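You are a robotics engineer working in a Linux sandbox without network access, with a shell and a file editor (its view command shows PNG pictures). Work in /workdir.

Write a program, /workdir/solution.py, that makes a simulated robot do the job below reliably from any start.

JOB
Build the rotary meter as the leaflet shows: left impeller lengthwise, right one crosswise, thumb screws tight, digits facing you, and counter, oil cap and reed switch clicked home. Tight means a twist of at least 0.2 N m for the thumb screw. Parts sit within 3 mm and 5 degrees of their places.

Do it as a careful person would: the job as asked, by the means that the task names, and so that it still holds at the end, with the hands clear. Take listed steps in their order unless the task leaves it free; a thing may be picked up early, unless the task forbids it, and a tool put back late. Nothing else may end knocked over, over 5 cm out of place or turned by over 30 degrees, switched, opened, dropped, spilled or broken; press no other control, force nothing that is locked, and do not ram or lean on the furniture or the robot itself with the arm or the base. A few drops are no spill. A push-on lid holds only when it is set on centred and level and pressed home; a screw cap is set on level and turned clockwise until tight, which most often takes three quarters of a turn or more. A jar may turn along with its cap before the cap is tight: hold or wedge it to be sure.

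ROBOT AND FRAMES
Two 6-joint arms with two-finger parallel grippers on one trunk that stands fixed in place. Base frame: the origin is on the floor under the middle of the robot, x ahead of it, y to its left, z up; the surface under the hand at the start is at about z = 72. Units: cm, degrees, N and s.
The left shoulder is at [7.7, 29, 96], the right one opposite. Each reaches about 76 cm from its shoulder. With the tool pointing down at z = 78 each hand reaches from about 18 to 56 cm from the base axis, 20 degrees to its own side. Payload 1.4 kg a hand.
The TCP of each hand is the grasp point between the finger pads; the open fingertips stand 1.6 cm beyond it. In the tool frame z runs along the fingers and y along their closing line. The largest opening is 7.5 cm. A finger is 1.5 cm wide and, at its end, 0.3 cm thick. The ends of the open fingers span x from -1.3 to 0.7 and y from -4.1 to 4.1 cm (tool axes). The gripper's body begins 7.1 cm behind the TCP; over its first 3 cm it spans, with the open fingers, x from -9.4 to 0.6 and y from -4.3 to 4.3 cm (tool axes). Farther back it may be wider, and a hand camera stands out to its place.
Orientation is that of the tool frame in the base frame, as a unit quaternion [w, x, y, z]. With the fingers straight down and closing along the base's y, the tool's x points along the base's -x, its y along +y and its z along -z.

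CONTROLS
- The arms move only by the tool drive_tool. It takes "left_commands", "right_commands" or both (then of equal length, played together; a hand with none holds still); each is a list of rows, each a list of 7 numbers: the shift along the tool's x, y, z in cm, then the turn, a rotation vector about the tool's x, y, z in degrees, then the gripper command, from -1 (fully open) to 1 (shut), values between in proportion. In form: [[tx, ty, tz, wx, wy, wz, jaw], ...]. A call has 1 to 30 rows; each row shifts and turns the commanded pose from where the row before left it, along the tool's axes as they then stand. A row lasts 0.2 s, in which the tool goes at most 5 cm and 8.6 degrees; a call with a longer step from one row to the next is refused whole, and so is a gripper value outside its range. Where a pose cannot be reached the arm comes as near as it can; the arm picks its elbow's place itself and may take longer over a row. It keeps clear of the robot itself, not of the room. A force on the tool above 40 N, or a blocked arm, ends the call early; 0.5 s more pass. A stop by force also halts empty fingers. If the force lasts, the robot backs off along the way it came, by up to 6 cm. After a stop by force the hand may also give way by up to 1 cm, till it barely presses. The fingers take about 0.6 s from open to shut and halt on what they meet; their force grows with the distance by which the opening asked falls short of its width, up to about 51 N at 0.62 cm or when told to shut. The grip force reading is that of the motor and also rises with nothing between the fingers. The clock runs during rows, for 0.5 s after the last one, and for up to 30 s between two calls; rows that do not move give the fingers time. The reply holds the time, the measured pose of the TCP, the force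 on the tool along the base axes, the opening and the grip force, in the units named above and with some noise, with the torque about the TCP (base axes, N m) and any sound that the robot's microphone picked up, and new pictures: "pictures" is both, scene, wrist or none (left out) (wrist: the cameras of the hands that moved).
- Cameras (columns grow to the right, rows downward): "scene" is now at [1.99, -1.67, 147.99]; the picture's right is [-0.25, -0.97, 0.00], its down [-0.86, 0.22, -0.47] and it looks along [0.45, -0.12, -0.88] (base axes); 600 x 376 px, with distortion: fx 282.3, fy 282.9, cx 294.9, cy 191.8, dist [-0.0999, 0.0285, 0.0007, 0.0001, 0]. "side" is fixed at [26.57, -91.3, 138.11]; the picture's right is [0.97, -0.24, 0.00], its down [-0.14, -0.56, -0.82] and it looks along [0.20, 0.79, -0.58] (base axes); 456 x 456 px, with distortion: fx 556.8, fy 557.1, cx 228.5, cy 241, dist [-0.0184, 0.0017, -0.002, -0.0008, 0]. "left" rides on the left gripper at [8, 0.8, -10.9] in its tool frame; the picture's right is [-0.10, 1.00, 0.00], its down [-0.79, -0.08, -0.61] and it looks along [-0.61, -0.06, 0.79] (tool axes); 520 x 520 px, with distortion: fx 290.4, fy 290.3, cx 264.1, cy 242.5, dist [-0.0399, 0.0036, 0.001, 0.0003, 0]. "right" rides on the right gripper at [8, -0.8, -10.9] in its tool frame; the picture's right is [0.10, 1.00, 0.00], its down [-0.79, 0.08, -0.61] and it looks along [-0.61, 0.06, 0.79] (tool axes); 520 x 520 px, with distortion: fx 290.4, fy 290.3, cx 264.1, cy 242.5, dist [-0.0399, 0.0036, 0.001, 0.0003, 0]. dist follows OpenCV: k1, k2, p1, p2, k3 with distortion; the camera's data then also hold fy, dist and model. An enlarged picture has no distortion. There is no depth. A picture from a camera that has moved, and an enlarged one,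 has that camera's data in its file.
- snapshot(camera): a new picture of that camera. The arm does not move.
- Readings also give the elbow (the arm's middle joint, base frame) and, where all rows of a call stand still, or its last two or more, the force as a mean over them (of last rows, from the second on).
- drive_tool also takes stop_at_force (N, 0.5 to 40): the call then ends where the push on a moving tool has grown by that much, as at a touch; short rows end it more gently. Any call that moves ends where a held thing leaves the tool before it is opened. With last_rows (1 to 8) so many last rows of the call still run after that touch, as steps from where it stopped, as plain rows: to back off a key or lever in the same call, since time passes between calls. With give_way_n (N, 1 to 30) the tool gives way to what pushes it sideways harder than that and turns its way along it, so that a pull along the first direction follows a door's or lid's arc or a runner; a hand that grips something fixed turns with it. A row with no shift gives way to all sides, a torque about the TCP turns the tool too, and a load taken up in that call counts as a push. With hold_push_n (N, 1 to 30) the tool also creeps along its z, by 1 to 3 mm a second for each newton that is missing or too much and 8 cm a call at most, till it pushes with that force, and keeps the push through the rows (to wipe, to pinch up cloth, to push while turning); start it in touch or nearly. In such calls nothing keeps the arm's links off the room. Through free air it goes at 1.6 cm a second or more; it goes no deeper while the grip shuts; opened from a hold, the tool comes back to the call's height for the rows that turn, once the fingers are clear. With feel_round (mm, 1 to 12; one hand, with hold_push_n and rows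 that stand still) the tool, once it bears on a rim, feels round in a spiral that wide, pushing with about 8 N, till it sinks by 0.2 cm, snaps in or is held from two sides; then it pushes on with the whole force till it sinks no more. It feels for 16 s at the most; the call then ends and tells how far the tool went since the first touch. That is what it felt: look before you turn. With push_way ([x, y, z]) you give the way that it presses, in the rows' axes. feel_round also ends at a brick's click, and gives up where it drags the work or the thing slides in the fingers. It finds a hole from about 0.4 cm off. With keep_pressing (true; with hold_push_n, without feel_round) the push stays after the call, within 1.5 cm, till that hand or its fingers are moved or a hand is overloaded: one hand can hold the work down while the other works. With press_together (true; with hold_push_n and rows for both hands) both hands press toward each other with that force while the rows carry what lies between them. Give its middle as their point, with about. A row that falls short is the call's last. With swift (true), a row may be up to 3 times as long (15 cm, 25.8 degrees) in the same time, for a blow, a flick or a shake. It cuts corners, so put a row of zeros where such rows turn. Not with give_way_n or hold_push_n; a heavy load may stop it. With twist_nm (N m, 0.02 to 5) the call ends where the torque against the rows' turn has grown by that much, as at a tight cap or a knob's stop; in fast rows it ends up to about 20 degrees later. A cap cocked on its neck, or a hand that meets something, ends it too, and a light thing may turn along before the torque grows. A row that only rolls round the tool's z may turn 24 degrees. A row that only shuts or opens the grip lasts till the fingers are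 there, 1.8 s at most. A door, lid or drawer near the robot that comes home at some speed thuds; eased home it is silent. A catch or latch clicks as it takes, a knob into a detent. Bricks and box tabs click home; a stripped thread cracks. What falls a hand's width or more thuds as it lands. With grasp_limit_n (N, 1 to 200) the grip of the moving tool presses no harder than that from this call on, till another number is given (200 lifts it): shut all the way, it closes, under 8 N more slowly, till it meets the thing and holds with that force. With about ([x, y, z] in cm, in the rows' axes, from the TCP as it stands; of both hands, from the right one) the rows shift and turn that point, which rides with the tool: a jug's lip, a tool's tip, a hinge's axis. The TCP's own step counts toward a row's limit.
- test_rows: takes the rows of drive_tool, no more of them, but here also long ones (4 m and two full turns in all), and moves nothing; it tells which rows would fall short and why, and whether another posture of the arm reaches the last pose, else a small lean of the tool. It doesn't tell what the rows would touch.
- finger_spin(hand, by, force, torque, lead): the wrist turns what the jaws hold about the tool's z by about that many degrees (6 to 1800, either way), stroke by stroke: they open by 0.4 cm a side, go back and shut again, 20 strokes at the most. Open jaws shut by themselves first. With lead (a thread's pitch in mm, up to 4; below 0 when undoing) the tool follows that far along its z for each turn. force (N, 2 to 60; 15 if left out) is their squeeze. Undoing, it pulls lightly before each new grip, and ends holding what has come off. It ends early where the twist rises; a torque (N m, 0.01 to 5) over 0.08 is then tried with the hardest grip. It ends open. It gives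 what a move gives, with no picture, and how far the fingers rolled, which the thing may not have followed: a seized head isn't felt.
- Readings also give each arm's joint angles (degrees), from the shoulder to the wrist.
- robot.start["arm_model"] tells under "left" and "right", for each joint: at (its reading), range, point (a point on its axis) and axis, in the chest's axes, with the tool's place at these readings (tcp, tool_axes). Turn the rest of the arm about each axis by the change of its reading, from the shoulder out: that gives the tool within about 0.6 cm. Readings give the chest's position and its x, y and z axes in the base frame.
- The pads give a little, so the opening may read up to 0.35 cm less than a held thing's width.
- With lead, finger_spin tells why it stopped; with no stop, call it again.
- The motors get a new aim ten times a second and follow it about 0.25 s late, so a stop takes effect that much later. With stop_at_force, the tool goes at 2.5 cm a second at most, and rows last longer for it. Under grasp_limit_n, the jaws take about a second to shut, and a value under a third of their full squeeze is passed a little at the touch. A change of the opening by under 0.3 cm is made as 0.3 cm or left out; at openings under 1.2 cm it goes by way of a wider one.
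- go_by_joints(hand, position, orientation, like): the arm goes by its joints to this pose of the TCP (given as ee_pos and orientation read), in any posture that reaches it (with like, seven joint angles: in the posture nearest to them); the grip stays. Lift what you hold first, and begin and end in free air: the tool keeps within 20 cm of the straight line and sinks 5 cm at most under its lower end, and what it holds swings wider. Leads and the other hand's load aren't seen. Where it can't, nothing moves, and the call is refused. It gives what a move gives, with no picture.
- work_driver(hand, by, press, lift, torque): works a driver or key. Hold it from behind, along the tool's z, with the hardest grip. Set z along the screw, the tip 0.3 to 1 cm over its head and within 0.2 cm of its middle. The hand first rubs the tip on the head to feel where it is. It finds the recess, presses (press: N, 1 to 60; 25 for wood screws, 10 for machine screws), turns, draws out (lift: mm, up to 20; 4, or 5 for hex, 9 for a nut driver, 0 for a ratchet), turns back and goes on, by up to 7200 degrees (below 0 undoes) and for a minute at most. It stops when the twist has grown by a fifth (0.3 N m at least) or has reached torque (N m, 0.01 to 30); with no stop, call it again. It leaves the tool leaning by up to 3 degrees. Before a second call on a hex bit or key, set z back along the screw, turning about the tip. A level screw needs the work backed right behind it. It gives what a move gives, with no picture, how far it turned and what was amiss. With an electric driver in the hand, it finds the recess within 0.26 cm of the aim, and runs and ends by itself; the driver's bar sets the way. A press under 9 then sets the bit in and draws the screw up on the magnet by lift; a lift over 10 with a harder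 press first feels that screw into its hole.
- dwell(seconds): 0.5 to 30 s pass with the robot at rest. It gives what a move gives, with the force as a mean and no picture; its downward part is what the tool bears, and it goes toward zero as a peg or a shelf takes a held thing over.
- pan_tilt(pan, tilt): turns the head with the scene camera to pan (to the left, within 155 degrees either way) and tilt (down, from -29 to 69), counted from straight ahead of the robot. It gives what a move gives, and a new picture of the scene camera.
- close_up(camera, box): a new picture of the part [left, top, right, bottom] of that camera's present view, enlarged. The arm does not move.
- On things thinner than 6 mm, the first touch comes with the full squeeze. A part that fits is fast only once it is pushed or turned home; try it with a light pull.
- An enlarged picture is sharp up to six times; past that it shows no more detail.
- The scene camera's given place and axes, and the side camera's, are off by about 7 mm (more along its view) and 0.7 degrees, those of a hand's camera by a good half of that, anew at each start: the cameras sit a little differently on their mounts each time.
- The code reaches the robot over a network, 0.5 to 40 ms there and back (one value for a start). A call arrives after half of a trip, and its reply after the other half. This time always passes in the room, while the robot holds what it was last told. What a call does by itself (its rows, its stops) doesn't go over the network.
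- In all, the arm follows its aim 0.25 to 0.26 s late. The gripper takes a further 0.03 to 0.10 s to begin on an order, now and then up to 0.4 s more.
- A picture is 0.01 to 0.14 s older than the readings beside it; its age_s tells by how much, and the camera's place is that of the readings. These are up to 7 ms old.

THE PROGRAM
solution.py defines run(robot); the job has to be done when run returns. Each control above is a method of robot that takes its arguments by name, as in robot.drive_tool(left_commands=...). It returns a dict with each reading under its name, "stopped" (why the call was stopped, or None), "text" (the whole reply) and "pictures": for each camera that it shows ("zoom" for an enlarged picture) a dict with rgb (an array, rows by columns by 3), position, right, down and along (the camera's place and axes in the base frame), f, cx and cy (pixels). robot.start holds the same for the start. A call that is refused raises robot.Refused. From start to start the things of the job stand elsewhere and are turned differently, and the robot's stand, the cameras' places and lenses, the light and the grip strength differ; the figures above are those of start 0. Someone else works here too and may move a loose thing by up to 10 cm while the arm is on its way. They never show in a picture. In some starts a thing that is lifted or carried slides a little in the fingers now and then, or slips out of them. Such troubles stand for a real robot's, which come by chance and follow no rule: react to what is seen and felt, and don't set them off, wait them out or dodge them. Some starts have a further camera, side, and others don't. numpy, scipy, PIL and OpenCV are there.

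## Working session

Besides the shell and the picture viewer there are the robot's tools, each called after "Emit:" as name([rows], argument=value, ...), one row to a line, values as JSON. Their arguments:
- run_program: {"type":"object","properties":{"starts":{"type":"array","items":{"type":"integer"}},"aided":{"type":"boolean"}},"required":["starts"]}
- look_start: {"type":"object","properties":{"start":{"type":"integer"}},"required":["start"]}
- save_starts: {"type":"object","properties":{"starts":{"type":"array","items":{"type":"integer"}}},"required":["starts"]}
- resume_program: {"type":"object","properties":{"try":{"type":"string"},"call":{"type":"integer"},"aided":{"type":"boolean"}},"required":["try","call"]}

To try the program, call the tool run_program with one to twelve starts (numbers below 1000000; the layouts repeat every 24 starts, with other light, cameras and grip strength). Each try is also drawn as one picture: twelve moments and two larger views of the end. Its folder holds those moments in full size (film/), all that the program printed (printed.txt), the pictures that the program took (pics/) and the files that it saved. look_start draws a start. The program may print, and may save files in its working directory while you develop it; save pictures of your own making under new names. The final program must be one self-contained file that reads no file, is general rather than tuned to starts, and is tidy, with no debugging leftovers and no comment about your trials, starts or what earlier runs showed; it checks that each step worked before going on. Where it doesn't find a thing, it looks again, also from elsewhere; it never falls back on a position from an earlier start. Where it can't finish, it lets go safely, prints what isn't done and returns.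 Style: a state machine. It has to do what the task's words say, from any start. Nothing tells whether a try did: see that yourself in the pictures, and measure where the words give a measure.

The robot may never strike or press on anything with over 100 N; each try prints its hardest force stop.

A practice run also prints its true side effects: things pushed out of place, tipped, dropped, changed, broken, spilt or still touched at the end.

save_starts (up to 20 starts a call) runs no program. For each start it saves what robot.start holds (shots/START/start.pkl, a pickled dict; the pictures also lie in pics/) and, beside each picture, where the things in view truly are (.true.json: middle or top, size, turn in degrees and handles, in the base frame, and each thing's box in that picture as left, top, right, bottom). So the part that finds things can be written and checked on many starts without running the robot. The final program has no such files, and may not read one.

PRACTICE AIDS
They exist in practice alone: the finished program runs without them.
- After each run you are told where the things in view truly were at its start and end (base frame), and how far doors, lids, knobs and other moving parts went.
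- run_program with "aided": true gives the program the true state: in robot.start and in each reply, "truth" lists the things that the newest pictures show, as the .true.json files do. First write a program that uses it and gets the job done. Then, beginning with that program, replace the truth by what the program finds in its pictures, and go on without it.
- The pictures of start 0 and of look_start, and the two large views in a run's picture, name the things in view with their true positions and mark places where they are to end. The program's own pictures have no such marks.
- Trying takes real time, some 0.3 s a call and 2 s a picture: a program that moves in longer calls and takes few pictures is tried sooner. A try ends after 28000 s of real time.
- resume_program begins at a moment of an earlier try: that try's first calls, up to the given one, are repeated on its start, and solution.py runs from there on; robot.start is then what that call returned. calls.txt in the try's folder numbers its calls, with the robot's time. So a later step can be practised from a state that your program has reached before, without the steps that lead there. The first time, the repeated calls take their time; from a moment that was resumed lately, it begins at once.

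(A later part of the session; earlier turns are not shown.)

```bash
cd /workdir && cat src/e_picture.py src/f_belief.py
```

```text
# ---------------------------------------------------------------------------
# Pictures, and fitting the edges of a shape to them
# ---------------------------------------------------------------------------

def stated_camera(data):
    axes = np.array([data["right"], data["down"], data["along"]]).T
    return pose(data["position"], Rotation.from_matrix(axes).as_matrix())


def stitched(tiles):
    """One large picture out of enlarged parts of the same view."""
    f = tiles[0]["f"]
    boxes = np.array([(np.array([[0, 0], np.subtract(tile["rgb"].shape[1::-1], 1)])
                       - [tile["cx"], tile["cy"]]) * f / tile["f"] for tile in tiles])
    origin = boxes[:, 0].min(0)
    size = (boxes[:, 1].max(0) - origin).astype(int)
    rgb = np.zeros((size[1], size[0], 3), np.uint8)
    for tile, box in zip(tiles, boxes):
        warp = np.c_[np.eye(2) * f / tile["f"], box[0] - origin]
        cv2.warpAffine(np.ascontiguousarray(tile["rgb"]), warp, tuple(size), rgb,
                       borderMode=cv2.BORDER_TRANSPARENT)
    return dict(tiles[0], rgb=rgb, cx=-origin[0], cy=-origin[1])


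class Picture:
    """An enlarged, and so undistorted, picture. Points are given in the camera's frame."""

    DIRECTIONS, FARTHEST_SHIFT = 12, 260

    def __init__(self, data):
        self.rgb = np.asarray(data["rgb"], np.float32)
        self.f = data["f"]
        self.centre = np.array([data["cx"], data["cy"]])
        self.size = np.array(self.rgb.shape[1::-1])
        self.stated = stated_camera(data)
        self.tone = np.log(self.rgb + 30)
        self.brightness = np.percentile(self.tone[::8, ::8], 60)
        self._smooth, self._maps = {}, {}

    def project(self, points):
        return self.centre + self.f * points[..., :2] / np.maximum(points[..., 2:], 0.1)

    def rays(self, pixels):
        return unit(np.concatenate([(pixels - self.centre) / self.f, np.ones_like(pixels[..., :1])], -1))

    def holds(self, pixels, border=2):
        return ((pixels >= border) & (pixels <= self.size - 1 - border)).all(-1)

    def outline(self, frame, points, directions):
        """Pixels of edge points of a shape at a frame, and the edges' normals in the picture."""
        pixels = self.project(apply(frame, points))
        tangent = unit(self.project(apply(frame, points + 0.01 * directions)) - pixels)
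        return pixels, tangent[..., ::-1] * [1, -1]

    def smooth(self, grain):
        if grain not in self._smooth:
            self._smooth[grain] = cv2.GaussianBlur(self.tone, (0, 0), 0.7 * grain)
        return self._smooth[grain]

    @staticmethod
    def _contrast(change):
        """The size of a change of tone, in which a change of colour counts extra."""
        light = change.mean(-1)
        return np.sqrt(light ** 2 + 3 * ((change - light[..., None]) ** 2).mean(-1))

    def edge_maps(self, grain):
        """For each direction of the normal, how much every grain-th pixel looks like such an edge (0 to 100)."""
        if grain not in self._maps:
            tone = self.smooth(grain)[::grain, ::grain]
            across, down = (cv2.Sobel(tone, cv2.CV_32F, *order, scale=1 / 8) for order in ((1, 0), (0, 1)))
            xx, yy, both = (self._contrast(change) ** 2 for change in (across, down, across + down))
            angles = np.arange(self.DIRECTIONS, dtype=np.float32) * np.float32(np.pi / self.DIRECTIONS)
            squares = [abs(c * c * xx + s * s * yy + c * s * (both - xx - yy))
                       for c, s in zip(np.cos(angles), np.sin(angles))]
            peak = functools.reduce(np.maximum, squares) + 1e-12
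            ridge = 100 * np.sqrt(peak) / (np.sqrt(cv2.dilate(peak, np.ones((3, 3), np.uint8))) + 0.025)
            self._maps[grain] = np.array([((square / peak) ** 3 * ridge).astype(np.uint8) for square in squares])
        return self._maps[grain]

    def direction_bins(self, normals):
        angles = np.arctan2(normals[..., 1], normals[..., 0])
        return np.round(angles * self.DIRECTIONS / np.pi).astype(int) % self.DIRECTIONS

    def shares(self, normals):
        """Weights for the points of an outline, by which its long straight parts don't outvote the rest."""
        bins = self.direction_bins(normals)
        counts = np.bincount(bins, minlength=self.DIRECTIONS)
        weights = (np.roll(counts, 1) + counts + np.roll(counts, -1))[bins] ** -0.5
        return weights / weights.sum()

    def best_shifts(self, pixels, normals, reach, grain, count):
        """The shifts of an outline, within reach pixels, that put it best onto edges, and their scores."""
        span = int(min(reach, self.FARTHEST_SHIFT) / grain) + 1
        maps = self.edge_maps(grain)
        places = np.round(np.clip(pixels, -self.size / 2, 1.5 * self.size) / grain).astype(int)
        low, high = places.min(0) - span, places.max(0) + span + 1
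        window = np.full((self.DIRECTIONS, *(high - low)[::-1]), 15, np.uint8)
        (left, top), (right, bottom) = np.clip([low, high], 0, maps.shape[:0:-1])
        if left < right and top < bottom:
            window[:, top - low[1]:bottom - low[1], left - low[0]:right - low[0]] = maps[:, top:bottom, left:right]
        total = np.zeros((2 * span + 1, 2 * span + 1), np.float32)
        for (u, v), k, share in zip(places - span - low, self.direction_bins(normals), np.float32(self.shares(normals))):
            total += share * window[k, v:v + 2 * span + 1, u:u + 2 * span + 1]
        rows, columns = np.nonzero((total == cv2.dilate(total, np.ones((5, 5), np.uint8)))
                                   & (total >= 0.7 * total.max()))
        order = np.argsort(-total[rows, columns])[:count]
        return (np.c_[columns, rows][order] - span) * float(grain), total[rows, columns][order]

    def has_colour(self, colour, tones):
        """Whether tones have a colour; darkness counts from the picture's usual brightness."""
        weights, least = colour
        return (tones - self.brightness) @ weights > least

    def tinted_share(self, kind, frame, screens):
        """The least share, over a part's tints, of visible points at which the picture has their colour."""
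        least = 1.0
        for colour, points in kind.tints:
            facing = seen = apply(frame, points[~kind.shape.hides(inverse(frame)[:3, 3], points, -0.04)])
            for shape, place in screens:
                seen = seen[~shape.hides(inverse(place)[:3, 3], apply(inverse(place), seen), 0)]
            pixels = self.project(seen)
            columns, rows = pixels[self.holds(pixels)].round().astype(int).T
            least = min(least, self.has_colour(colour, self.tone[rows, columns]).sum()
                        / max(len(rows), 0.7 * len(facing), 1))
        return least

    def nearest_edges(self, pixels, normals, spread):
        """Along each normal, the way in pixels to the likeliest edge, and how clear it is (0 to 1)."""
        grain = 1 if spread < 4 else 2 if spread < 10 else 4
        steps = np.arange(-int(2.5 * spread / grain) - 3, int(2.5 * spread / grain) + 4) * grain
        tone = 0
        for aside in (-1.5, 0, 1.5):
            base = pixels + aside * grain * normals[:, ::-1] * [1, -1]
            grid = (base[:, None] + steps[:, None] * normals[:, None]).astype(np.float32)
            tone = tone + cv2.remap(self.smooth(grain), grid, None, cv2.INTER_LINEAR,
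                                    borderMode=cv2.BORDER_REPLICATE) / 3
        slope = self._contrast(tone[:, 2:] - tone[:, :-2]) / 2
        before, middle, after = slope[:, :-2], slope[:, 1:-1], slope[:, 2:]
        places = steps[2:-2] + grain * np.clip(
            0.5 * (after - before) / np.maximum(2 * middle - before - after, 1e-6), -0.5, 0.5)
        clear = np.where((middle >= before) & (middle > after), middle ** 2 / (middle ** 2 + 0.015 ** 2), 0)
        best = (clear * middle ** 0.3 * np.exp(-0.5 * (places / spread) ** 2)).argmax(1)
        rows = np.arange(len(pixels))
        return places[rows, best], clear[rows, best]

    def sensitivity(self, frame, points, normals):
        """Pixels along each normal per nudge of the shape in its own frame."""
        seen = apply(frame, points)
        pull = np.c_[normals, -(normals * seen[:, :2]).sum(1) / seen[:, 2]] * self.f / seen[:, 2:]
        pull = pull @ frame[:3, :3]
        return np.c_[pull, np.cross(points, pull)]


def screens_before(shape, frame, others):
    """Those (shape, frame) pairs that lie near the line of sight to a shape at a frame."""
    sight = unit(apply(frame, shape.middle))
    return [(other, place) for other, place in others
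            if length(np.cross(apply(place, other.middle), sight)) < shape.radius + other.radius]


class Fit:
    """The pose of a shape in a camera's frame, from an expected pose and its covariance.

    screens lists the (shape, frame) pairs that may hide it. match is the share of its visible
    edges that the picture bears out, and information what the picture tells about the pose.
    """

    FEWEST_POINTS = 14

    def __init__(self, picture, shape, expected, covariance, screens=(), spins=(0,)):
        self.picture, self.shape, self.expected, self.screens = picture, shape, expected, screens
        self.stiffness = np.linalg.inv(covariance + 1e-8 * np.eye(6))
        self.frame, self.match, self.count, self.information = expected, 0.0, 0, np.zeros((6, 6))
        self.merit = -np.inf
        self.scale = picture.f / max(length(apply(expected, shape.corners.mean(0))), 1)
        for spin in spins:
            for frame, spread in self._first_guesses(expected @ turn("z", spin), covariance):
                self._refine(frame, spread)

    @property
    def surprise(self):
        """How many standard deviations the pose lies from the expected one."""
        return self._surprise(self.frame)

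    def _surprise(self, frame):
        step = step_of(inverse(self.expected) @ frame)
        return np.sqrt(step @ self.stiffness @ step)

    def _edges(self, frame):
        points, directions = self.shape.visible_edges(inverse(frame)[:3, 3])
        seen = apply(frame, points)
        shown = self.picture.holds(self.picture.project(seen))
        seen -= 0.2 * unit(seen)
        for shape, place in self.screens:
            local = inverse(place)
            shown[shown] = ~shape.hides(local[:3, 3], apply(local, seen[shown]), 0.04)
        return points[shown], directions[shown]

    def _first_guesses(self, frame, covariance):
        """Poses to refine, found by sliding outlines over the picture, with their doubt in pixels.

        Where the pose is very doubtful, outlines are drawn for a grid of poses: along the two ways that slide
        the outline, and the two that bend it most.
        """
        picture = self.picture
        points, directions = self._edges(frame)
        if len(points) < self.FEWEST_POINTS:
            return []
        self.count = max(self.count, len(points))
        pixels, normals = picture.outline(frame, points, directions)
        slide = np.array([picture.sensitivity(frame, points, np.tile(axis, (len(points), 1))).mean(0)
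                          for axis in np.eye(2)])
        root = np.linalg.cholesky(covariance + 1e-9 * np.eye(6))
        _, slides, axes = np.linalg.svd(slide @ root)
        sliding, others = np.split(axes @ root.T, [2])
        rows = picture.sensitivity(frame, points, normals) / np.sqrt(len(points))
        _, bends, axes = np.linalg.svd(rows @ others.T, full_matrices=False)
        ways = np.vstack([sliding, axes[:2] @ others])
        strides = np.maximum(np.r_[80 / slides, 4.5 / bends[:2]], (1.7, 1.7, 1, 1))
        reach = min(3.5, 0.6 * strides[0]) * slides[0] + 3
        bending = min(length(bends), 0.8 * strides[2] * bends[0])
        grain = int(np.clip(min(0.7 * bending, np.ptp(pixels, axis=0).max() / 30), 1 + (reach > 80), 8))
        grid = [mix for mix in np.array(list(itertools.product(range(-3, 4), repeat=4))) * strides
                if mix @ mix < 3.8 ** 2]
        every = 1 + 2 * (len(grid) * len(points) > 20000)
        guesses = []
        for mix in grid:
            trial = frame @ nudge(mix @ ways)
            outline = picture.outline(trial, points[::every], directions[::every])
            guesses += [(score, trial, move) for move, score in zip(*picture.best_shifts(*outline, reach, grain, 4))]
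        gain = sliding.T @ np.linalg.inv(slide @ sliding.T)
        return [(trial @ nudge(gain @ move), np.clip(bending, 1.5 * grain, 3 * grain))
                for _, trial, move in sorted(guesses, key=lambda guess: -guess[0])[:4 + 2 * (len(grid) > 1)]]

    def _refine(self, frame, spread):
        picture = self.picture
        finest = max(0.8, 0.012 * self.scale)
        for k, blur in enumerate(np.r_[np.geomspace(max(spread, finest), finest, 8), finest, finest]):
            if k % 3 == 0:
                points, directions = self._edges(frame)
                if len(points) < self.FEWEST_POINTS:
                    return
            pixels, normals = picture.outline(frame, points, directions)
            misses, clear = picture.nearest_edges(pixels, normals, 1.3 * blur)
            rows = picture.sensitivity(frame, points, normals)
            strayed = step_of(inverse(self.expected) @ frame)
            step = np.zeros(6)
            for _ in range(3):
                weights = clear / (1 + ((misses - rows @ step) / blur) ** 2) ** 2 / blur ** 2
                information = rows.T @ (weights[:, None] * rows)
                step = np.linalg.solve(information + self.stiffness,
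                                       rows.T @ (weights * misses) - self.stiffness @ strayed)
            frame = frame @ nudge(step)
        support = clear * np.exp(-0.5 * ((misses - rows @ step) / finest) ** 2)
        match = support @ picture.shares(normals) * min(1, len(points) / (0.7 * self.count))
        merit = match - 0.004 * self._surprise(frame) ** 2
        if merit > self.merit:
            self.frame, self.match, self.merit = frame, match, merit
            self.information = information * min(1, 100 / len(points))


Find = collections.namedtuple("Find", "score frame rest")


def best_first(finds):
    return sorted(finds, key=lambda find: -find.score)


@dataclass
class Patch:
    """A level patch on which a part may rest in some ways, turned by some degrees or else by any."""

    middle: tuple
    reach: tuple
    rests: tuple = (STANDING,)
    yaws: range = None

    @property
    def corners(self):
        return self.middle + np.array(list(itertools.product((-1, 0, 1), (-1, 0, 1), (0, 1)))) * (*self.reach, 5)

    def holds(self, point, border=0.0):
        return (abs(point[:2] - self.middle[:2]) <= np.add(self.reach, border)).all()

    def cells(self, size):
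        counts = np.ceil(2 * np.array(self.reach) / size)
        xs, ys = ((np.arange(count) + 0.5 - count / 2) * size for count in counts)
        return [np.add(self.middle, (x, y, 0)) for x in xs for y in ys]


class Search:
    """Looks for a kind of part all over a patch. view is the patch's frame in that of the camera."""

    CELL_ANGLE, ROUGH_GUESSES, FINE_GUESSES, FITS, LEAST_MATCH = 0.13, 2000, 150, 14, 0.42

    def __init__(self, picture, view, kind, screens=()):
        self.picture, self.view, self.kind, self.shape, self.screens = picture, view, kind, kind.shape, screens
        self.eye = inverse(view)[:3, 3]

    def finds(self, patch, allowed=bool):
        """All that looks like the part and is allowed, the best first."""
        rough = filter(allowed, best_first(self._guesses(patch))[:self.ROUGH_GUESSES])
        rough = (guess for rank, guess in enumerate(rough) if rank < 25 or self._tinted(self.view @ guess.frame) > 0.45)
        tried, found = [], []
        for _, frame, rest in best_first(map(self._sharpened, itertools.islice(rough, self.FINE_GUESSES))):
            if len(tried) < self.FITS and not any(self._alike(frame, other) for other in tried):
                tried.append(frame)
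                fit = Fit(self.picture, self.shape, self.view @ frame, rest.covariance(0.3, 4),
                          self._screens_of(self.view @ frame), self.kind.spins)
                if fit.match > self.LEAST_MATCH and self._shows_enough(fit) and self._tinted(fit.frame) > 0.6:
                    found.append(Find((fit.merit - 0.3) * np.sqrt(fit.count), inverse(self.view) @ fit.frame, rest))
        return best_first(found)

    def _alike(self, frame, other):
        gap = gap_between(frame @ pose(self.shape.middle), other @ pose(self.shape.middle))
        return length(gap[:3]) < 0.3 and length(gap[3:]) < 5 * DEG

    def _shows_enough(self, fit):
        return fit.count > 0.35 * len(self.shape.visible_edges(inverse(fit.frame)[:3, 3])[0])

    def _tinted(self, frame):
        return self.picture.tinted_share(self.kind, frame, self._screens_of(frame))

    def _screens_of(self, frame):
        return screens_before(self.shape, frame, self.screens)

    def _scale(self, point):
        """Pixels per cm at a point."""
        return self.picture.f / max(apply(self.view, point)[2], 1)

    def _grain(self, point, fineness):
        return int(np.clip(self._scale(point) * self.shape.radius / fineness, 1, 12))

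    def _guesses(self, patch):
        kind = self.kind
        size = self.CELL_ANGLE * length(self.eye - patch.middle)
        reach = min(0.65 * size, 1.3 * max(patch.reach))
        for cell, rest in itertools.product(patch.cells(size), patch.rests):
            if self._worth_a_look(cell + kind.shape.middle, reach + kind.shape.radius):
                folds = 1 if rest.lying else kind.folds
                yaws = np.array(patch.yaws or range(0, 360 // folds, 10)) * DEG if folds else kind.spins
                for frame in turn("z", yaws) @ rest.frame:
                    frame[:3, 3] += cell - apply(frame, kind.shape.middle) * [1, 1, 0]
                    yield from (guess for guess in self._slid(frame, rest, reach, self._grain(cell, 16))
                                if patch.holds(apply(guess.frame, kind.shape.middle)))

    def _sharpened(self, guess):
        middle = apply(guess.frame, self.shape.middle)
        yaws = np.array((-3.3, 0, 3.3)) * DEG if guess.rest.lying or self.kind.folds else self.kind.spins
        finer = [found for frame in pose(middle) @ turn("z", yaws) @ pose(-middle) @ guess.frame
                 for found in self._slid(frame, guess.rest, 0.12 * self.shape.radius, self._grain(middle, 34))]
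        score, frame, rest = best_first(finer)[0]
        return Find(score * min(self._tinted(self.view @ frame), 0.9), frame, rest)

    def _worth_a_look(self, point, reach):
        pixel, reach = self.picture.project(apply(self.view, point)), reach * self._scale(point)
        (left, top), (right, bottom) = np.clip([pixel - reach, pixel + reach], 0, self.picture.size).astype(int)
        tones = self.picture.smooth(2)[top:bottom:2, left:right:2]
        return tones.size and all(self.picture.has_colour(colour, tones).any() for colour, _ in self.kind.tints)

    def _slid(self, frame, rest, reach, grain):
        """The best places, within reach, to which a frame slides on its level."""
        points, directions = self.shape.visible_edges(apply(inverse(frame), self.eye))
        every = 1 + 2 * (len(points) // 160)
        pixels, normals = self.picture.outline(self.view @ frame, points[::every], directions[::every])
        middle = apply(frame, points.mean(0))
        shifts, scores = self.picture.best_shifts(pixels, normals, reach * self._scale(middle), grain, 3)
        rays = self.picture.rays(self.picture.project(apply(self.view, middle)) + shifts) @ self.view[:3, :3]
        places = self.eye + rays * (middle[2] - self.eye[2]) / np.minimum(rays[:, 2:], -1e-3)
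        return [Find(score, pose(place - middle) @ frame, rest) for score, place in zip(scores, places)]


# ---------------------------------------------------------------------------
# What is believed about arms, cameras and things: one Kalman filter over a tree of frames
# ---------------------------------------------------------------------------

def adjoint(frame):
    """Carries a small shift and turn from a frame's own axes to the outer ones."""
    result = np.zeros((6, 6))
    result[:3, :3] = result[3:, 3:] = frame[:3, :3]
    result[:3, 3:] = np.cross(frame[:3, 3], frame[:3, :3].T).T
    return result


def doubt(shifts, degrees, axes=np.eye(3)):
    """A covariance from standard deviations of shift and turn along the rows of axes."""
    rows = np.kron(np.eye(2), axes) * np.r_[np.broadcast_to(shifts, 3), np.broadcast_to(degrees, 3) * DEG][:, None]
    return rows.T @ rows


class Belief:
    def __init__(self):
        self.covariance = np.zeros((0, 0))
        self.corrections = []

    def add(self, covariance, correct):
        """Takes in six more unknowns; correct is called with each change of them."""
        size = len(self.covariance)
        self.covariance = block_diag(self.covariance, covariance)
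        self.corrections.append(correct)
        return slice(size, size + 6)

    def reset(self, slot, covariance, kept=0.0):
        self.covariance[slot] *= kept
        self.covariance[:, slot] *= kept
        self.covariance[slot, slot] += (1 - kept ** 2) * covariance

    def learn(self, rows, prior, step, information):
        """Updates by a fit that began with the covariance prior and moved by step."""
        spread = self.covariance @ rows.T
        change = spread @ np.linalg.solve(prior, step)
        self.covariance -= spread @ np.linalg.solve(np.eye(6) + information @ prior, information) @ spread.T
        self.covariance = (self.covariance + self.covariance.T) / 2
        for correct, part in zip(self.corrections, change.reshape(-1, 6)):
            correct(part)


class Node:
    """An uncertain frame that rides on a parent: another node, an arm, or with None the robot's base."""

    def __init__(self, belief, frame, covariance, parent=None):
        self.belief, self.frame, self.parent = belief, frame, parent
        self.slot = belief.add(covariance, self._correct)

    def _correct(self, step):
        self.frame = self.frame @ nudge(step)

    @property
    def pose(self):
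        return self.parent.pose @ self.frame if self.parent else self.frame

    def jacobian(self):
        rows = self.parent.jacobian() if self.parent else np.zeros((6, len(self.belief.covariance)))
        rows[:, self.slot] += adjoint(self.pose)
        return rows

    def jacobian_from(self, other):
        """How this frame, as seen from another, moves along its own axes with each unknown."""
        return adjoint(inverse(self.pose)) @ (self.jacobian() - (other.jacobian() if other else 0))

    def put(self, frame, covariance, parent=None):
        self.frame, self.parent = frame, parent
        self.belief.reset(self.slot, covariance)

    def loosen(self, covariance):
        self.belief.covariance[self.slot, self.slot] += covariance

    def hand_to(self, parent):
        """Changes the parent, and keeps the pose and all that is known about it."""
        change = np.eye(len(self.belief.covariance))
        change[self.slot] = self.jacobian_from(parent)
        self.belief.covariance = change @ self.belief.covariance @ change.T
        self.frame, self.parent = (inverse(parent.pose) @ self.pose if parent else self.pose), parent


class Thing(Node):
    def __init__(self, belief, kind):
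        super().__init__(belief, np.eye(4), doubt(1, 1))
        self.kind, self.shape = kind, kind.shape
        self.found = self.built = False
        self.doubtful = False       # it lies flat, and has been seen from afar only

    @property
    def middle(self):
        return apply(self.pose, self.shape.middle)

    @property
    def corners(self):
        return apply(self.pose, self.shape.corners)


class Camera(Node):
    SHARPEST = 6.0

    def __init__(self, robot, name, belief, frame, covariance, parent):
        super().__init__(belief, frame, covariance, parent)
        data = robot.start["pictures"][name]
        self.robot, self.name = robot, name
        self.size = np.array(data["rgb"].shape[1::-1], float)
        self.lens = np.array([[data["f"], 0, data["cx"]], [0, data.get("fy", data["f"]), data["cy"]], [0, 0, 1]])
        self.distortion = np.array(data.get("dist", np.zeros(5)), float)

    def pixels(self, points):
        """Where points of the base frame lie in the camera's full view."""
        seen = apply(inverse(self.pose), points)
        seen[:, 2] = np.maximum(seen[:, 2], length(seen[:, :2]) / 1.6)
        return cv2.projectPoints(seen, np.zeros(3), np.zeros(3), self.lens, self.distortion)[0][:, 0]

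    def enlarged(self, middle, zoom):
        half = self.size / 2 / np.clip(zoom, 1.02, self.SHARPEST)
        middle = np.clip(middle, half + 0.5, self.size - 1.5 - half)
        box = np.r_[middle - half, middle + half].tolist()
        return self.robot.close_up(camera=self.name, box=box)["pictures"]["zoom"]

    def picture_of(self, points, margin):
        """An enlarged picture that just holds some points, with a margin in cm."""
        pixels = np.clip(self.pixels(points), 0, self.size)
        border = margin * self.lens[0, 0] / length(points.mean(0) - self.pose[:3, 3])
        zoom = (self.size / (np.ptp(pixels, axis=0) + 2 * border)).min()
        return Picture(self.enlarged((pixels.min(0) + pixels.max(0)) / 2, zoom))

    def mosaic_of(self, points, zoom):
        """A picture of some points that is put together from enlarged ones."""
        pixels = np.clip(self.pixels(points), 0, self.size)
        stride = 0.93 * self.size / zoom
        counts = np.maximum(np.ceil(np.ptp(pixels, axis=0) / stride), 1)
        grid = itertools.product(*(np.arange(count) - (count - 1) / 2 for count in counts))
        middle = (pixels.min(0) + pixels.max(0)) / 2
        return Picture(stitched([self.enlarged(middle + stride * place, zoom) for place in grid]))


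class Head:
    def __init__(self, robot, belief):
        self.robot, self.belief = robot, belief
        self.pose = stated_camera(robot.start["pictures"]["scene"])
        self.camera = Camera(robot, "scene", belief, np.eye(4), doubt((0.5, 0.5, 0.9), 0.5), self)

    def jacobian(self):
        return np.zeros((6, len(self.belief.covariance)))

    def turn_to(self, point):
        x, y, z = point - self.pose[:3, 3]
        reply = self.robot.pan_tilt(pan=float(np.arctan2(y, x) / DEG),
                                    tilt=float(min(np.arctan2(-z, np.hypot(x, y)) / DEG, 68)))
        self.pose = stated_camera(reply["pictures"]["scene"])
```

```bash
cd /workdir && cat src/g_arm.py src/h_plan.py
```

```text
# ---------------------------------------------------------------------------
# Driving an arm whose soft joints trail their aims by a band of friction
# ---------------------------------------------------------------------------

class Mishap(Exception):
    """A step did not work as it should."""


class Stopped(Mishap):
    """A move ended early."""


def eased(count):
    """Shares of a way, from just after 0 to 1, with a soft start and end."""
    return (1 - np.cos(np.linspace(0, np.pi, int(count) + 2)[1:])) / 2


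def between(start, end, shares):
    gap = gap_between(start, end)
    return np.array([pose(start[:3, 3] + share * gap[:3], nudge(share * gap)[:3, :3] @ start[:3, :3])
                     for share in shares])


class Arm:
    """q holds the joints as the motors read them; joints and pose are where they are believed to be."""

    HALF_BAND = np.array([0.5, 1.97, 0.85, 1.11, 1.25, 0.88]) * DEG
    SAG = np.array([0.0, -0.36, -0.15, -0.18, 0.0, 0.0]) * DEG
    LEARNING = np.array([0.3, 0.25, 0.2, 0.6, 0.6, 0.6])
    USUAL_POSTURE = np.array([0, 33, 104, 43, 0, 0]) * DEG
    USUAL_REACH, BAND_PER_REACH, FLEX = 46.6, 0.016, 0.07
    BACKLASH = np.array([0.06, 0, 0, 0, 0.06, 0.05]) * DEG
    STIFFNESS = np.array([8000, 8000, 8000, 1000, 1000, 1000])       # N cm per radian
    PLAY = np.diag((np.array([0.1, 0.12, 0.15, 0.2, 0.15, 0.2]) * DEG) ** 2)
    ROW_SHIFT, ROW_TURN, MOST_ROWS = 4.9, 8.4 * DEG, 30

    def __init__(self, robot, side, belief):
        self.robot, self.side, self.belief = robot, side, belief
        self.linkage = Linkage(robot.start, side)
        self.reply = robot.start
        self.q = self.aim = self._read_joints()
        self.parking = np.array([-70 * self.linkage.mirror, -18, 110, 70, 0, 0]) * DEG
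        self.forward = np.zeros(6, int)     # the way that each joint went last
        self.learned = np.zeros((2, 6))     # what each joint lags beyond the usual, backward and forward
        self.jaw = -1.0
        self.held = None
        self.adrift = self.heard_click = False
        self.offsets, self.play = np.zeros(6), np.zeros(6)
        ways = np.linalg.inv(self.linkage.jacobian(self.USUAL_POSTURE))
        self.offset_slot = belief.add(ways @ doubt(0.4, 3) @ ways.T + 9 * self.PLAY, self.offsets.__iadd__)
        self.play_slot = belief.add(self.PLAY, self.play.__iadd__)
        mount = inverse(self.linkage.tool(self.q)) @ stated_camera(robot.start["pictures"][side])
        self.camera = Camera(robot, side, belief, mount, doubt((0.35, 0.35, 0.45), 0.4), self)
        self.fingers = Thing(belief, Kind("fingers", fingers_shape(WIDEST)))
        self.fingers.put(np.eye(4), doubt(0.01, 0.05), self)

    def reading(self, name):
        return self.reply[f"{self.side}_{name}"]

    def _read_joints(self):
        """The joint readings, refined by the finer reading of the tool's position."""
        q = self.linkage.from_reading(self.reading("joint angles"))
        rows = self.linkage.jacobian(q)[:3]
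        miss = self.reading("ee_pos") - self.linkage.tool(q)[:3, 3]
        return q + rows.T @ np.linalg.solve(rows @ rows.T + 400 * np.eye(3), miss)

    @property
    def width(self):
        return self.reading("width")

    @property
    def joints(self):
        slack = self.FLEX * (self.aim - self.q - self.SAG) + self.BACKLASH * (2 * self.forward - 1)
        return self.q + self.offsets + self.play - slack

    @property
    def pose(self):
        return self.linkage.tool(self.joints)

    def jacobian(self):
        rows = np.zeros((6, len(self.belief.covariance)))
        rows[:, self.offset_slot] = rows[:, self.play_slot] = self.linkage.jacobian(
            self.joints, inverse(self.pose)[:3, 3])
        return rows

    def margin(self, tools):
        """How far the joints can turn, from some tool poses, till they end or the camera meets the robot's deck."""
        q = self.linkage.joints(tools)
        camera = apply(self.linkage.tool(q - self.offsets), Hand(0, self.linkage.mirror).camera[None, :3, 3])
        room = length(np.maximum(camera[:, 0, ::2] - (DECK_FRONT, DECK_TOP), 0)) - 3.5
        return np.min([self.linkage.margin(q), self.linkage.margin(q - self.offsets) + 2 * DEG, room / 10], 0)

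    def _half_band(self, q):
        reach = length(self.linkage.frames(q)[4][:2, 3] - self.linkage.base[:2])
        return self.HALF_BAND * [1, 1 + self.BAND_PER_REACH * (reach - self.USUAL_REACH), 1, 1, 1, 1]

    def _strain(self, q, point, forces):
        """By how much the aims must lead the joints for a point of the tool to exert a force."""
        return forces @ self.linkage.jacobian(q, point)[:3] / self.STIFFNESS

    def _sag(self, q):
        return self.SAG + self._strain(q, PINCH, UP * (self.held.kind.weight if self.held else 0))

    def note(self, reply):
        self.reply, before = reply, self.q
        self.q = self._read_joints()
        kept = np.exp(-np.sqrt(max(abs(self.q - before).max() - 0.1 * DEG, 0) / (40 * DEG)))
        self.belief.reset(self.play_slot, self.PLAY, kept)
        self.play *= kept
        self.learned *= np.sqrt(kept)
        self.fingers.shape = fingers_shape(self.width)
        self.heard_click |= bool(re.search("heard:.*(snap|click)", reply["text"]))

    def send(self, aims, **options):
        """Commands a row of joint aims."""
        aims = np.clip(aims, self.linkage.LOW - self.linkage.BEYOND, self.linkage.HIGH + self.linkage.BEYOND)
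        places = [self.linkage.tool(self.aim)]
        for goal in self.linkage.tool(aims):
            gap = gap_between(places[-1], goal)
            parts = 1 + int(max(length(gap[:3]) / self.ROW_SHIFT, length(gap[3:]) / self.ROW_TURN))
            places.extend(between(places[-1], goal, np.arange(1, parts + 1) / parts))
        steps = [step_of(inverse(a) @ b) for a, b in zip(places, places[1:])]
        rows = [np.r_[step[:3], step[3:] / DEG, self.jaw].tolist() for step in steps]
        for first in range(0, len(rows), self.MOST_ROWS):
            commands = {f"{self.side}_commands": rows[first:first + self.MOST_ROWS]}
            self.note(self.robot.drive_tool(**commands, **options))
            if self.reply["stopped"] or "out of reach" in self.reply["text"]:
                self.aim, self.adrift = self.q, "pose is now the measured one" not in self.reply["text"]
                raise Stopped(f"the {self.side} arm was stopped: {self.reply['stopped'] or 'out of reach'}")
        self.aim = aims[-1]

    def anchor(self):
        """Makes sure of the commanded pose; where that is refused, a little farther out and up."""
        for away in (0, 2, 5):
            tool = shift(away, 0, away) @ self.linkage.tool(self.q + self._sag(self.q))
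            aim = np.clip(self.linkage.joints(tool), self.linkage.LOW, self.linkage.HIGH)
            tool = self.linkage.tool(aim)
            quaternion = np.roll(Rotation.from_matrix(tool[:3, :3]).as_quat(), 1).tolist()
            with contextlib.suppress(self.robot.Refused):
                self.note(self.robot.go_by_joints(hand=self.side, position=tool[:3, 3].tolist(), orientation=quaternion,
                                                  like=list(self.reading("joint angles"))))
                self.aim, self.adrift = aim, False
                return
        raise Mishap(f"the {self.side} arm does not follow")

    def follow(self, path, rest=2, free=True, **options):
        """Takes the joints along a path, each led by its lag.

        In free air the lags are then learned anew and taken off, so that no joint creeps on.
        """
        start, reached, aim, aims = self.q, self.joints, self.aim, []
        joints, asked = np.arange(6), np.zeros(6, bool)
        for goal in path:
            moves = abs(goal - reached) > 0.06 * DEG
            self.forward = np.where(moves, goal > reached, self.forward)
            way, sag = 2 * self.forward - 1, self._sag(goal)
            lag = sag + way * self._half_band(goal) + self.learned[self.forward, joints]
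            aim = np.where(moves, goal - self.offsets - self.play + lag + way * self.BACKLASH, aim)
            reached, asked = np.where(moves, goal, reached), asked | moves
            aims.append(aim)
        meant = np.where(asked, aim - lag, start)
        self.send(aims + [aim] * rest + [meant + sag] * free, **options)
        if free and rest:
            gains = self.LEARNING * asked * np.where(abs(meant - start) < 8 * DEG, 1, 0.3)
            self.learned[self.forward, joints] += gains * np.clip(meant - self.q, -0.6 * DEG, 0.6 * DEG)
            self.learned = np.clip(self.learned, -0.7 * DEG, 0.7 * DEG)

    def ease(self, *goals, pace=0.9, **options):
        """Makes a short move through some joint positions, at so many degrees a row."""
        stops = [self.joints, *goals]
        self.follow([a + share * (b - a) for a, b in zip(stops, stops[1:])
                     for share in eased(1 + abs(b - a).max() / (pace * DEG))], **options)

    def press(self, force, point, shake=0.0):
        """Pushes down with a point of the tool, with so many newtons; shake pushes round sideways too."""
        angles = np.linspace(0, 4 * np.pi, 16)
        shares = np.r_[0.2, 0.4, 0.6, 0.8, np.ones(len(angles) * bool(shake) + 3)]
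        forces = -force * np.outer(shares, UP)
        if shake:
            forces[4:-3, :2] = shake * np.c_[np.cos(angles), np.sin(angles)]
        strain, band = self._strain(self.joints, point, forces), self._half_band(self.q)
        self.send(self.q + self._sag(self.q) + strain + band * np.tanh(strain / (0.5 * band)))

    def relax(self, rows=2):
        self.send(np.linspace(self.aim, self.q + self._sag(self.q), rows + 1)[1:])

    def open_to(self, width):
        """Sets the opening that the next rows will ask for."""
        self.jaw = float(1 - 2 * np.clip(width / WIDEST, 0, 1))

    def work_fingers(self, width, **options):
        self.open_to(width)
        self.send([self.q + self._sag(self.q)] * 5, **options)


class Descent:
    """Short moves of a point of the tool along the plumb line over its goal.

    Swing and elbow break loose with a jerk. They are set once, and the rest is left to the shoulder and
    the wrist. goal is a function that gives the tool's pose at the goal, as it is believed at the time.
    """

    def __init__(self, arm, goal, point, roll=False):
        self.arm, self.goal, self.point = arm, goal, point
        self.fine = [1, 3, 4, 5] if roll else [1, 3, 4]

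    def _miss(self, q, height=0.0):
        return gap_between(self.arm.linkage.tool(q) @ pose(self.point),
                           shift(z=height) @ self.goal() @ pose(self.point))

    def _solve(self, q, height, used):
        q = np.array(q)
        weights = np.r_[1, 1, 1, np.multiply((1, 1, 2), 5 in used)]
        for _ in range(4):
            rows = weights[:, None] * self.arm.linkage.jacobian(q, self.point)[:, used]
            q[used] += np.linalg.lstsq(rows, weights * self._miss(q, height), rcond=None)[0]
        return q

    @property
    def height(self):
        return -self._miss(self.arm.joints)[2]

    def ideal(self, height, level=0.0):
        """Joints at a height, with swing and elbow as they should be at a level."""
        return self._solve(self.arm.linkage.joints(shift(z=level) @ self.goal()), height, self.fine)

    def plumb(self, height):
        """Joints at a height, with swing and elbow as they are."""
        return self._solve(self.arm.joints, height, self.fine)

    def dipped(self, height):
        """Joints at a height that is reached by the shoulder alone."""
        return self._solve(self.arm.joints, height, [1])

    def square(self, height, level, degrees):
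        """Sets swing and elbow, at a height, so that the tool will be turned right at a level."""
        for _ in range(3):
            miss = self._miss(self.plumb(level))[3:] / DEG
            if length(miss[:2]) < degrees and abs(miss[2]) < 4 * degrees:
                break
            self.arm.ease(self.ideal(height, level))

    def line_up(self, level, above, look, tolerance, *via):
        """Goes so far above a level that the shoulder alone will take the point down onto the line there."""
        start = self._solve(self.plumb(level), level + above, [1])
        self.arm.ease(*via, start)
        if not 0.2 * above < self.height - level < above + 0.5:
            self.arm.ease(start)
        for count in range(3):
            look()
            if not self.trim(level, tolerance * (1 + 0.3 * count), 5 - count):
                break

    def trim(self, level, tolerance, tries):
        """Corrects the lining up by the wrist. Tells whether that was needed."""
        for count in range(tries):
            wanted, now = self.plumb(level), self.arm.joints
            if length(self._miss(self.dipped(level), level)[:3]) < tolerance and abs(wanted[5] - now[5]) < 0.6 * DEG:
                return count > 0
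            wanted[1] = now[1]
            self.arm.follow([wanted])
        return True


# ---------------------------------------------------------------------------
# Planning: which hand takes a part how, and by what way it goes
# ---------------------------------------------------------------------------

DOWN = pose(rotation=np.diag([-1.0, 1.0, -1.0]))
YAWS = np.arange(0, 360, 10)
PITCHES = np.arange(-140, 141, 5)
LEAST_ROOM, AMPLE_ROOM = 0.2, 1.2       # between an open finger and the part


class Grasps:
    """All ways to hold a kind of part: one row for each grip and pitch, one column for each yaw.

    spare tells by how much fingers that come from the side may stay back, and still reach past the part's axis.
    """

    def __init__(self, kind):
        rows = [self._row(kind, grip, pitch) for grip in kind.grips for pitch in PITCHES * DEG]
        self.frames, self.widths, self.spare, self.costs = map(np.array, zip(*rows))
        self.period = len(YAWS) // kind.folds if kind.folds else 1

    @staticmethod
    def _row(kind, grip, pitch):
        frames = turn("z", YAWS * DEG) @ grip.frame @ turn("y", -pitch) @ DOWN @ pose(-PINCH)
        skin = apply(inverse(frames), kind.shape.skin[::3])
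        fingers, rest = Hand(grip.width).distances(skin)
        fits = np.where(abs(skin[..., 1]) > grip.width / 2 + 0.1, fingers, 1).min(1) > 0.3
        if grip.pitches:
            fits = grip.pitches[0] <= pitch / DEG <= grip.pitches[1]
        fits &= (rest.min(1) > 1.2) & np.isin(YAWS, grip.yaws or YAWS)
        spare = 0.6 + (0.55 * abs(np.cos(pitch)) - 0.22) / abs(np.sin(pitch)) if abs(pitch) > 44 * DEG else 0.01
        return frames, grip.width, spare, np.where(fits, grip.cost, np.inf)


@functools.cache
def grasps_of(kind):
    return Grasps(kind)


def off_the_table(tools, hand):
    """Tool poses, drawn back along their z as far as it takes for the fingertips to clear the table."""
    sunk = np.maximum(TABLE + 0.03 - apply(tools, hand.tips)[..., 2].min(-1), 0)
    raised = np.array(tools)
    raised[..., :3, 3] += tools[..., :3, 2] * (sunk / np.minimum(tools[..., 2, 2], -0.1))[..., None]
    return raised


def tightness(room, scale):
    """The cost of having only so much room."""
    return np.where(room > 0.02, (scale / np.maximum(room, 0.02)) ** 2, np.inf)


class Clutter:
    """What stands on the table, as points of its skin; shunned are tool poses at which something has failed."""

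    CELL, CORNER, CELLS = 0.5, np.array([-40.0, -100.0]), (300, 400)

    def __init__(self, points, shunned=()):
        self.points, self.shunned = points, shunned
        self.heights = np.full(self.CELLS, TABLE, np.float32)
        self.heights[:int((DECK_FRONT + 1 - self.CORNER[0]) / self.CELL)] = DECK_TOP + 1
        np.maximum.at(self.heights, self._cells(points), points[:, 2])
        self.heights = cv2.dilate(self.heights, cv2.getStructuringElement(cv2.MORPH_ELLIPSE, (11, 11)))

    def _cells(self, points):
        cells = np.clip((points[..., :2] - self.CORNER) / self.CELL, 0, np.subtract(self.CELLS, 1)).astype(int)
        return cells[..., 0], cells[..., 1]

    def height_near(self, points):
        return self.heights[self._cells(points)]

    def clearances(self, tools, hand):
        """For each tool pose and the way down to it, the room round the fingers and round the rest of the hand."""
        away = self.points - tools[:, :3, 3].mean(0)
        near = self.points[length(away[:, :2]) < 19]
        rooms = np.full(len(tools), 9.0), apply(tools, hand.corners)[..., 2].min(1) - TABLE
        for rise in (0.0, 2.5):
            distances = hand.distances(apply(inverse(tools), near - rise * UP).astype(np.float32))
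            rooms = [np.minimum(room, gaps.min(1, initial=9)) for room, gaps in zip(rooms, distances)]
            near = near[near[:, 2] > tools[:, 2, 3].min()]
        return rooms

    def room(self, points, above=0.2):
        """How far, seen from above, points lie from all that rises higher than so much over the table."""
        return KDTree(self.points[self.points[:, 2] > TABLE + above, :2]).query(points[..., :2])[0]

    def opening(self, tool, width):
        """How wide to open the fingers round a part: as wide as the things next to it allow."""
        room = self.clearances(tool[None], Hand(width + 2 * LEAST_ROOM))[0][0]
        most = AMPLE_ROOM if abs(tool[2, 1]) < 0.1 else 1.5 * LEAST_ROOM
        return min(width + 2 * np.clip(LEAST_ROOM + 0.6 * room, LEAST_ROOM, most), WIDEST)

    def route(self, arm, goal, clearance=2.0):
        """Joints from where the arm is to the goal's, raised over whatever lies between."""
        linkage = arm.linkage
        tools = linkage.tool(np.linspace(arm.joints, goal, 60))
        hands = [Hand(width, linkage.mirror) for width in (arm.width, WIDEST * (1 - arm.jaw) / 2)]
        points = np.vstack([part for hand in hands for part in (hand.tips, hand.corners)])
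        if arm.held:
            points = np.vstack([points, apply(arm.held.frame, arm.held.shape.skin[::5])])
        swept = apply(tools, points)
        level = tools[:, 2, 3] + np.maximum((self.height_near(swept) + clearance - swept[..., 2]).max(1), 0)
        level = maximum_filter1d(level, 15)
        raised = tools.copy()
        raised[:, 2, 3] = np.minimum(np.maximum.accumulate(level), np.maximum.accumulate(level[::-1])[::-1])
        return timed(linkage, linkage.joints(np.array([tools[0], *raised, tools[-1]])), 14 if arm.held else 19)


def timed(linkage, path, speed):
    """Rows along a path of joints, with a soft start and end; speed is in cm/s."""
    tools = linkage.tool(path)
    gaps = np.array([gap_between(a, b) for a, b in zip(tools, tools[1:])])
    run = np.r_[0, np.cumsum(np.maximum(length(gaps[:, :3]), 25 * length(gaps[:, 3:])))]
    steps = np.convolve(np.ones(1 + int(run[-1] / (0.2 * speed))), (1, 3, 3, 2, 0.7))
    marks = np.cumsum(steps) / steps.sum() * run[-1]
    return np.array([np.interp(marks, run, angles) for angles in path.T]).T


class Access:
    """The cost of each grasp, by each arm, of a part at a frame, to which the hand goes down from rise above.

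    The room that a row of grasps has among the clutter is counted in only when that row is checked.
    """

    def __init__(self, arms, clutter, kind, frame, rise):
        self.arms, self.clutter, self.grasps = arms, clutter, grasps_of(kind)
        self.tools = frame @ self.grasps.frames
        self.costs = np.full((len(arms), *self.grasps.costs.shape), np.inf)
        self.checked = set()
        usable = np.isfinite(self.grasps.costs) & (self.tools[..., 2, 2] < -0.2)
        tools = self.tools[usable]
        pitch, lean = -np.arcsin(tools[:, 2, :2].T) / DEG
        awkward = self.grasps.costs[usable] / 2 + ((pitch - 8) / 50) ** 2 + (lean / 25) ** 2
        for tool in clutter.shunned:
            awkward += np.exp(-(((tools - tool) * (3, 3, 3, 0.3)) ** 2).sum((1, 2)))
        for arm, costs in zip(arms, self.costs):
            margin = np.minimum(arm.margin(tools), arm.margin(shift(z=rise) @ tools))
            costs[usable] = awkward + np.where(margin > 0, 1.5 * np.exp(-abs(margin) / (10 * DEG)), np.inf)

    def check(self, side, row):
        """Tells whether the row was still to be checked."""
        costs = self.costs[side, row]
        usable = np.isfinite(costs)
        if (side, row) in self.checked or not usable.any():
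            return False
        self.checked.add((side, row))
        hand = Hand(self.grasps.widths[row] + 2 * LEAST_ROOM, self.arms[side].linkage.mirror)
        tools = off_the_table(self.tools[row, usable], hand)
        drawn_back = length((tools - self.tools[row, usable])[:, :3, 3]) / self.grasps.spare[row]
        tips = apply(tools, hand.tips)[..., 2].min(1) - TABLE
        fingers, rest = self.clutter.clearances(tools, hand)
        costs[usable] += (np.where(drawn_back < 1, 3 * drawn_back ** 2, np.inf)
                          + tightness(tips + 0.05, 0.08) + tightness(fingers, 0.25) + tightness(rest, 0.9))
        return True

    def least(self):
        while self.check(*np.unravel_index(self.costs.argmin(), self.costs.shape)[:2]):
            pass
        return self.costs.min()


@dataclass
class Plan:
    """A hand takes a part with the tool at grasp in the part's frame, and sets it at a place, turned by spin."""

    cost: float
    arm: Arm
    part: Thing
    grasp: np.ndarray
    width: float
    place: Place
    spin: np.ndarray


def cheapest(plans):
    return min(plans, key=lambda plan: plan.cost)


def plan_strokes(arms, clutter, meter, screw, place):
    """The hold at which each stroke on a screw begins, and the angle that the hand can turn from there."""
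    access = Access(arms, clutter, screw.kind, meter @ place.frame, 2.5)
    columns = range(3, 13)
    while True:
        totals = np.array([sum(np.roll(access.costs, k, 2) for k in range(count + 1)) / (count + 1) + 30 / count
                           for count in columns])
        widest, side, row, first = np.unravel_index(totals.argmin(), totals.shape)
        if not access.check(side, row):
            break
    spin = turn("z", yaw_of(inverse(meter) @ screw.pose))
    grasp = inverse(spin) @ access.grasps.frames[row, first]
    plan = Plan(totals.min(), arms[side], screw, grasp, access.grasps.widths[row], place, spin)
    return plan, YAWS[columns[widest]] * DEG


class Planner:
    """Finds the cheapest way to bring a part to a place: at once, or by setting it down and taking it anew."""

    DETOUR = 3.0

    def __init__(self, arms, clutter, meter, part):
        self.arms, self.clutter, self.meter, self.part = arms, clutter, meter, part
        self.grasps = grasps_of(part.kind)
        self.taking = Access(arms, clutter, part.kind, part.pose, 2.5)

    def plan(self, place):
        setting = self._access(place)
        direct = self._best(self.taking, setting, place)
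        if direct.cost < self.DETOUR + self.taking.least() + setting.least() + 0.7:
            return direct
        return cheapest([direct, *self.detours(place)])

    def detours(self, place):
        """Ways by a spare place, until one is found that can hardly be bettered."""
        setting = self._access(place)
        least = self.DETOUR + self.taking.least() + setting.least()
        best = np.inf
        for count, spare in enumerate(self._spare_places()):
            if best <= least + 1 + 0.05 * count:
                return
            resting = self._access(spare)
            detour = self._best(self.taking, resting, spare)
            detour.cost += self.DETOUR + self._best(resting, setting, place).cost
            best = min(best, detour.cost)
            yield detour

    def _access(self, place):
        frame = shift(z=place.drop) @ self.meter @ place.frame
        return Access(self.arms, self.clutter, place.kind, frame, place.entry + 1.5)

    def _best(self, taking, setting, place):
        """Grasps that differ by a turn after which the part looks the same are one and the same hold."""
        period = self.grasps.period
        ends = [end.costs.reshape(*end.costs.shape[:2], -1, period) for end in (taking, setting)]
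        while True:
            total = ends[0].min(2) + ends[1].min(2)
            side, row, phase = np.unravel_index(total.argmin(), total.shape)
            if not (taking.check(side, row) or setting.check(side, row)):
                break
        first, last = (costs[side, row, :, phase].argmin() * period + phase for costs in ends)
        return Plan(total.min(), self.arms[side], self.part, self.grasps.frames[row, first], self.grasps.widths[row],
                    place, turn("z", (YAWS[last] - YAWS[first]) * DEG))

    def _spare_places(self):
        """Empty holes of the rack, then free spots of the mat that both hands reach well."""
        kind, room = self.part.kind, self.clutter.room
        for hole in kind.holes:
            if room(apply(self.meter, hole), RACK_TOP + 0.5) > length(kind.shape.corners[:, :2]).max() + 0.5:
                yield Place("rack", kind, shift(*hole), ((RACK_TOP - hole[2], 0),))
        spots = np.array(list(itertools.product(range(-28, 29, 2), range(-18, 13, 2), (0,))))
        points = apply(self.meter, spots)
        awkward = np.max([abs(length((points - arm.linkage.base)[:, :2]) - 40) for arm in self.arms], 0)
        awkward += 5 * np.maximum(kind.shape.radius + 3 - room(points), 0)
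        rest = kind.rests[bool(kind.holes)]
        for _ in range(5):
            spot = spots[awkward.argmin()]
            awkward[length(spots - spot) < 7] = np.inf
            for frame in turn("z", np.arange(0, 360, 30 if rest.lying or kind.folds else 360) * DEG) @ rest.frame:
                frame = pose(spot - apply(frame, kind.shape.middle) * (1, 1, 0)) @ frame
                if room(apply(self.meter @ frame, kind.shape.skin)).min() > 1.2:
                    yield Place("mat", kind, frame, leeway=0.6, push=0)
```

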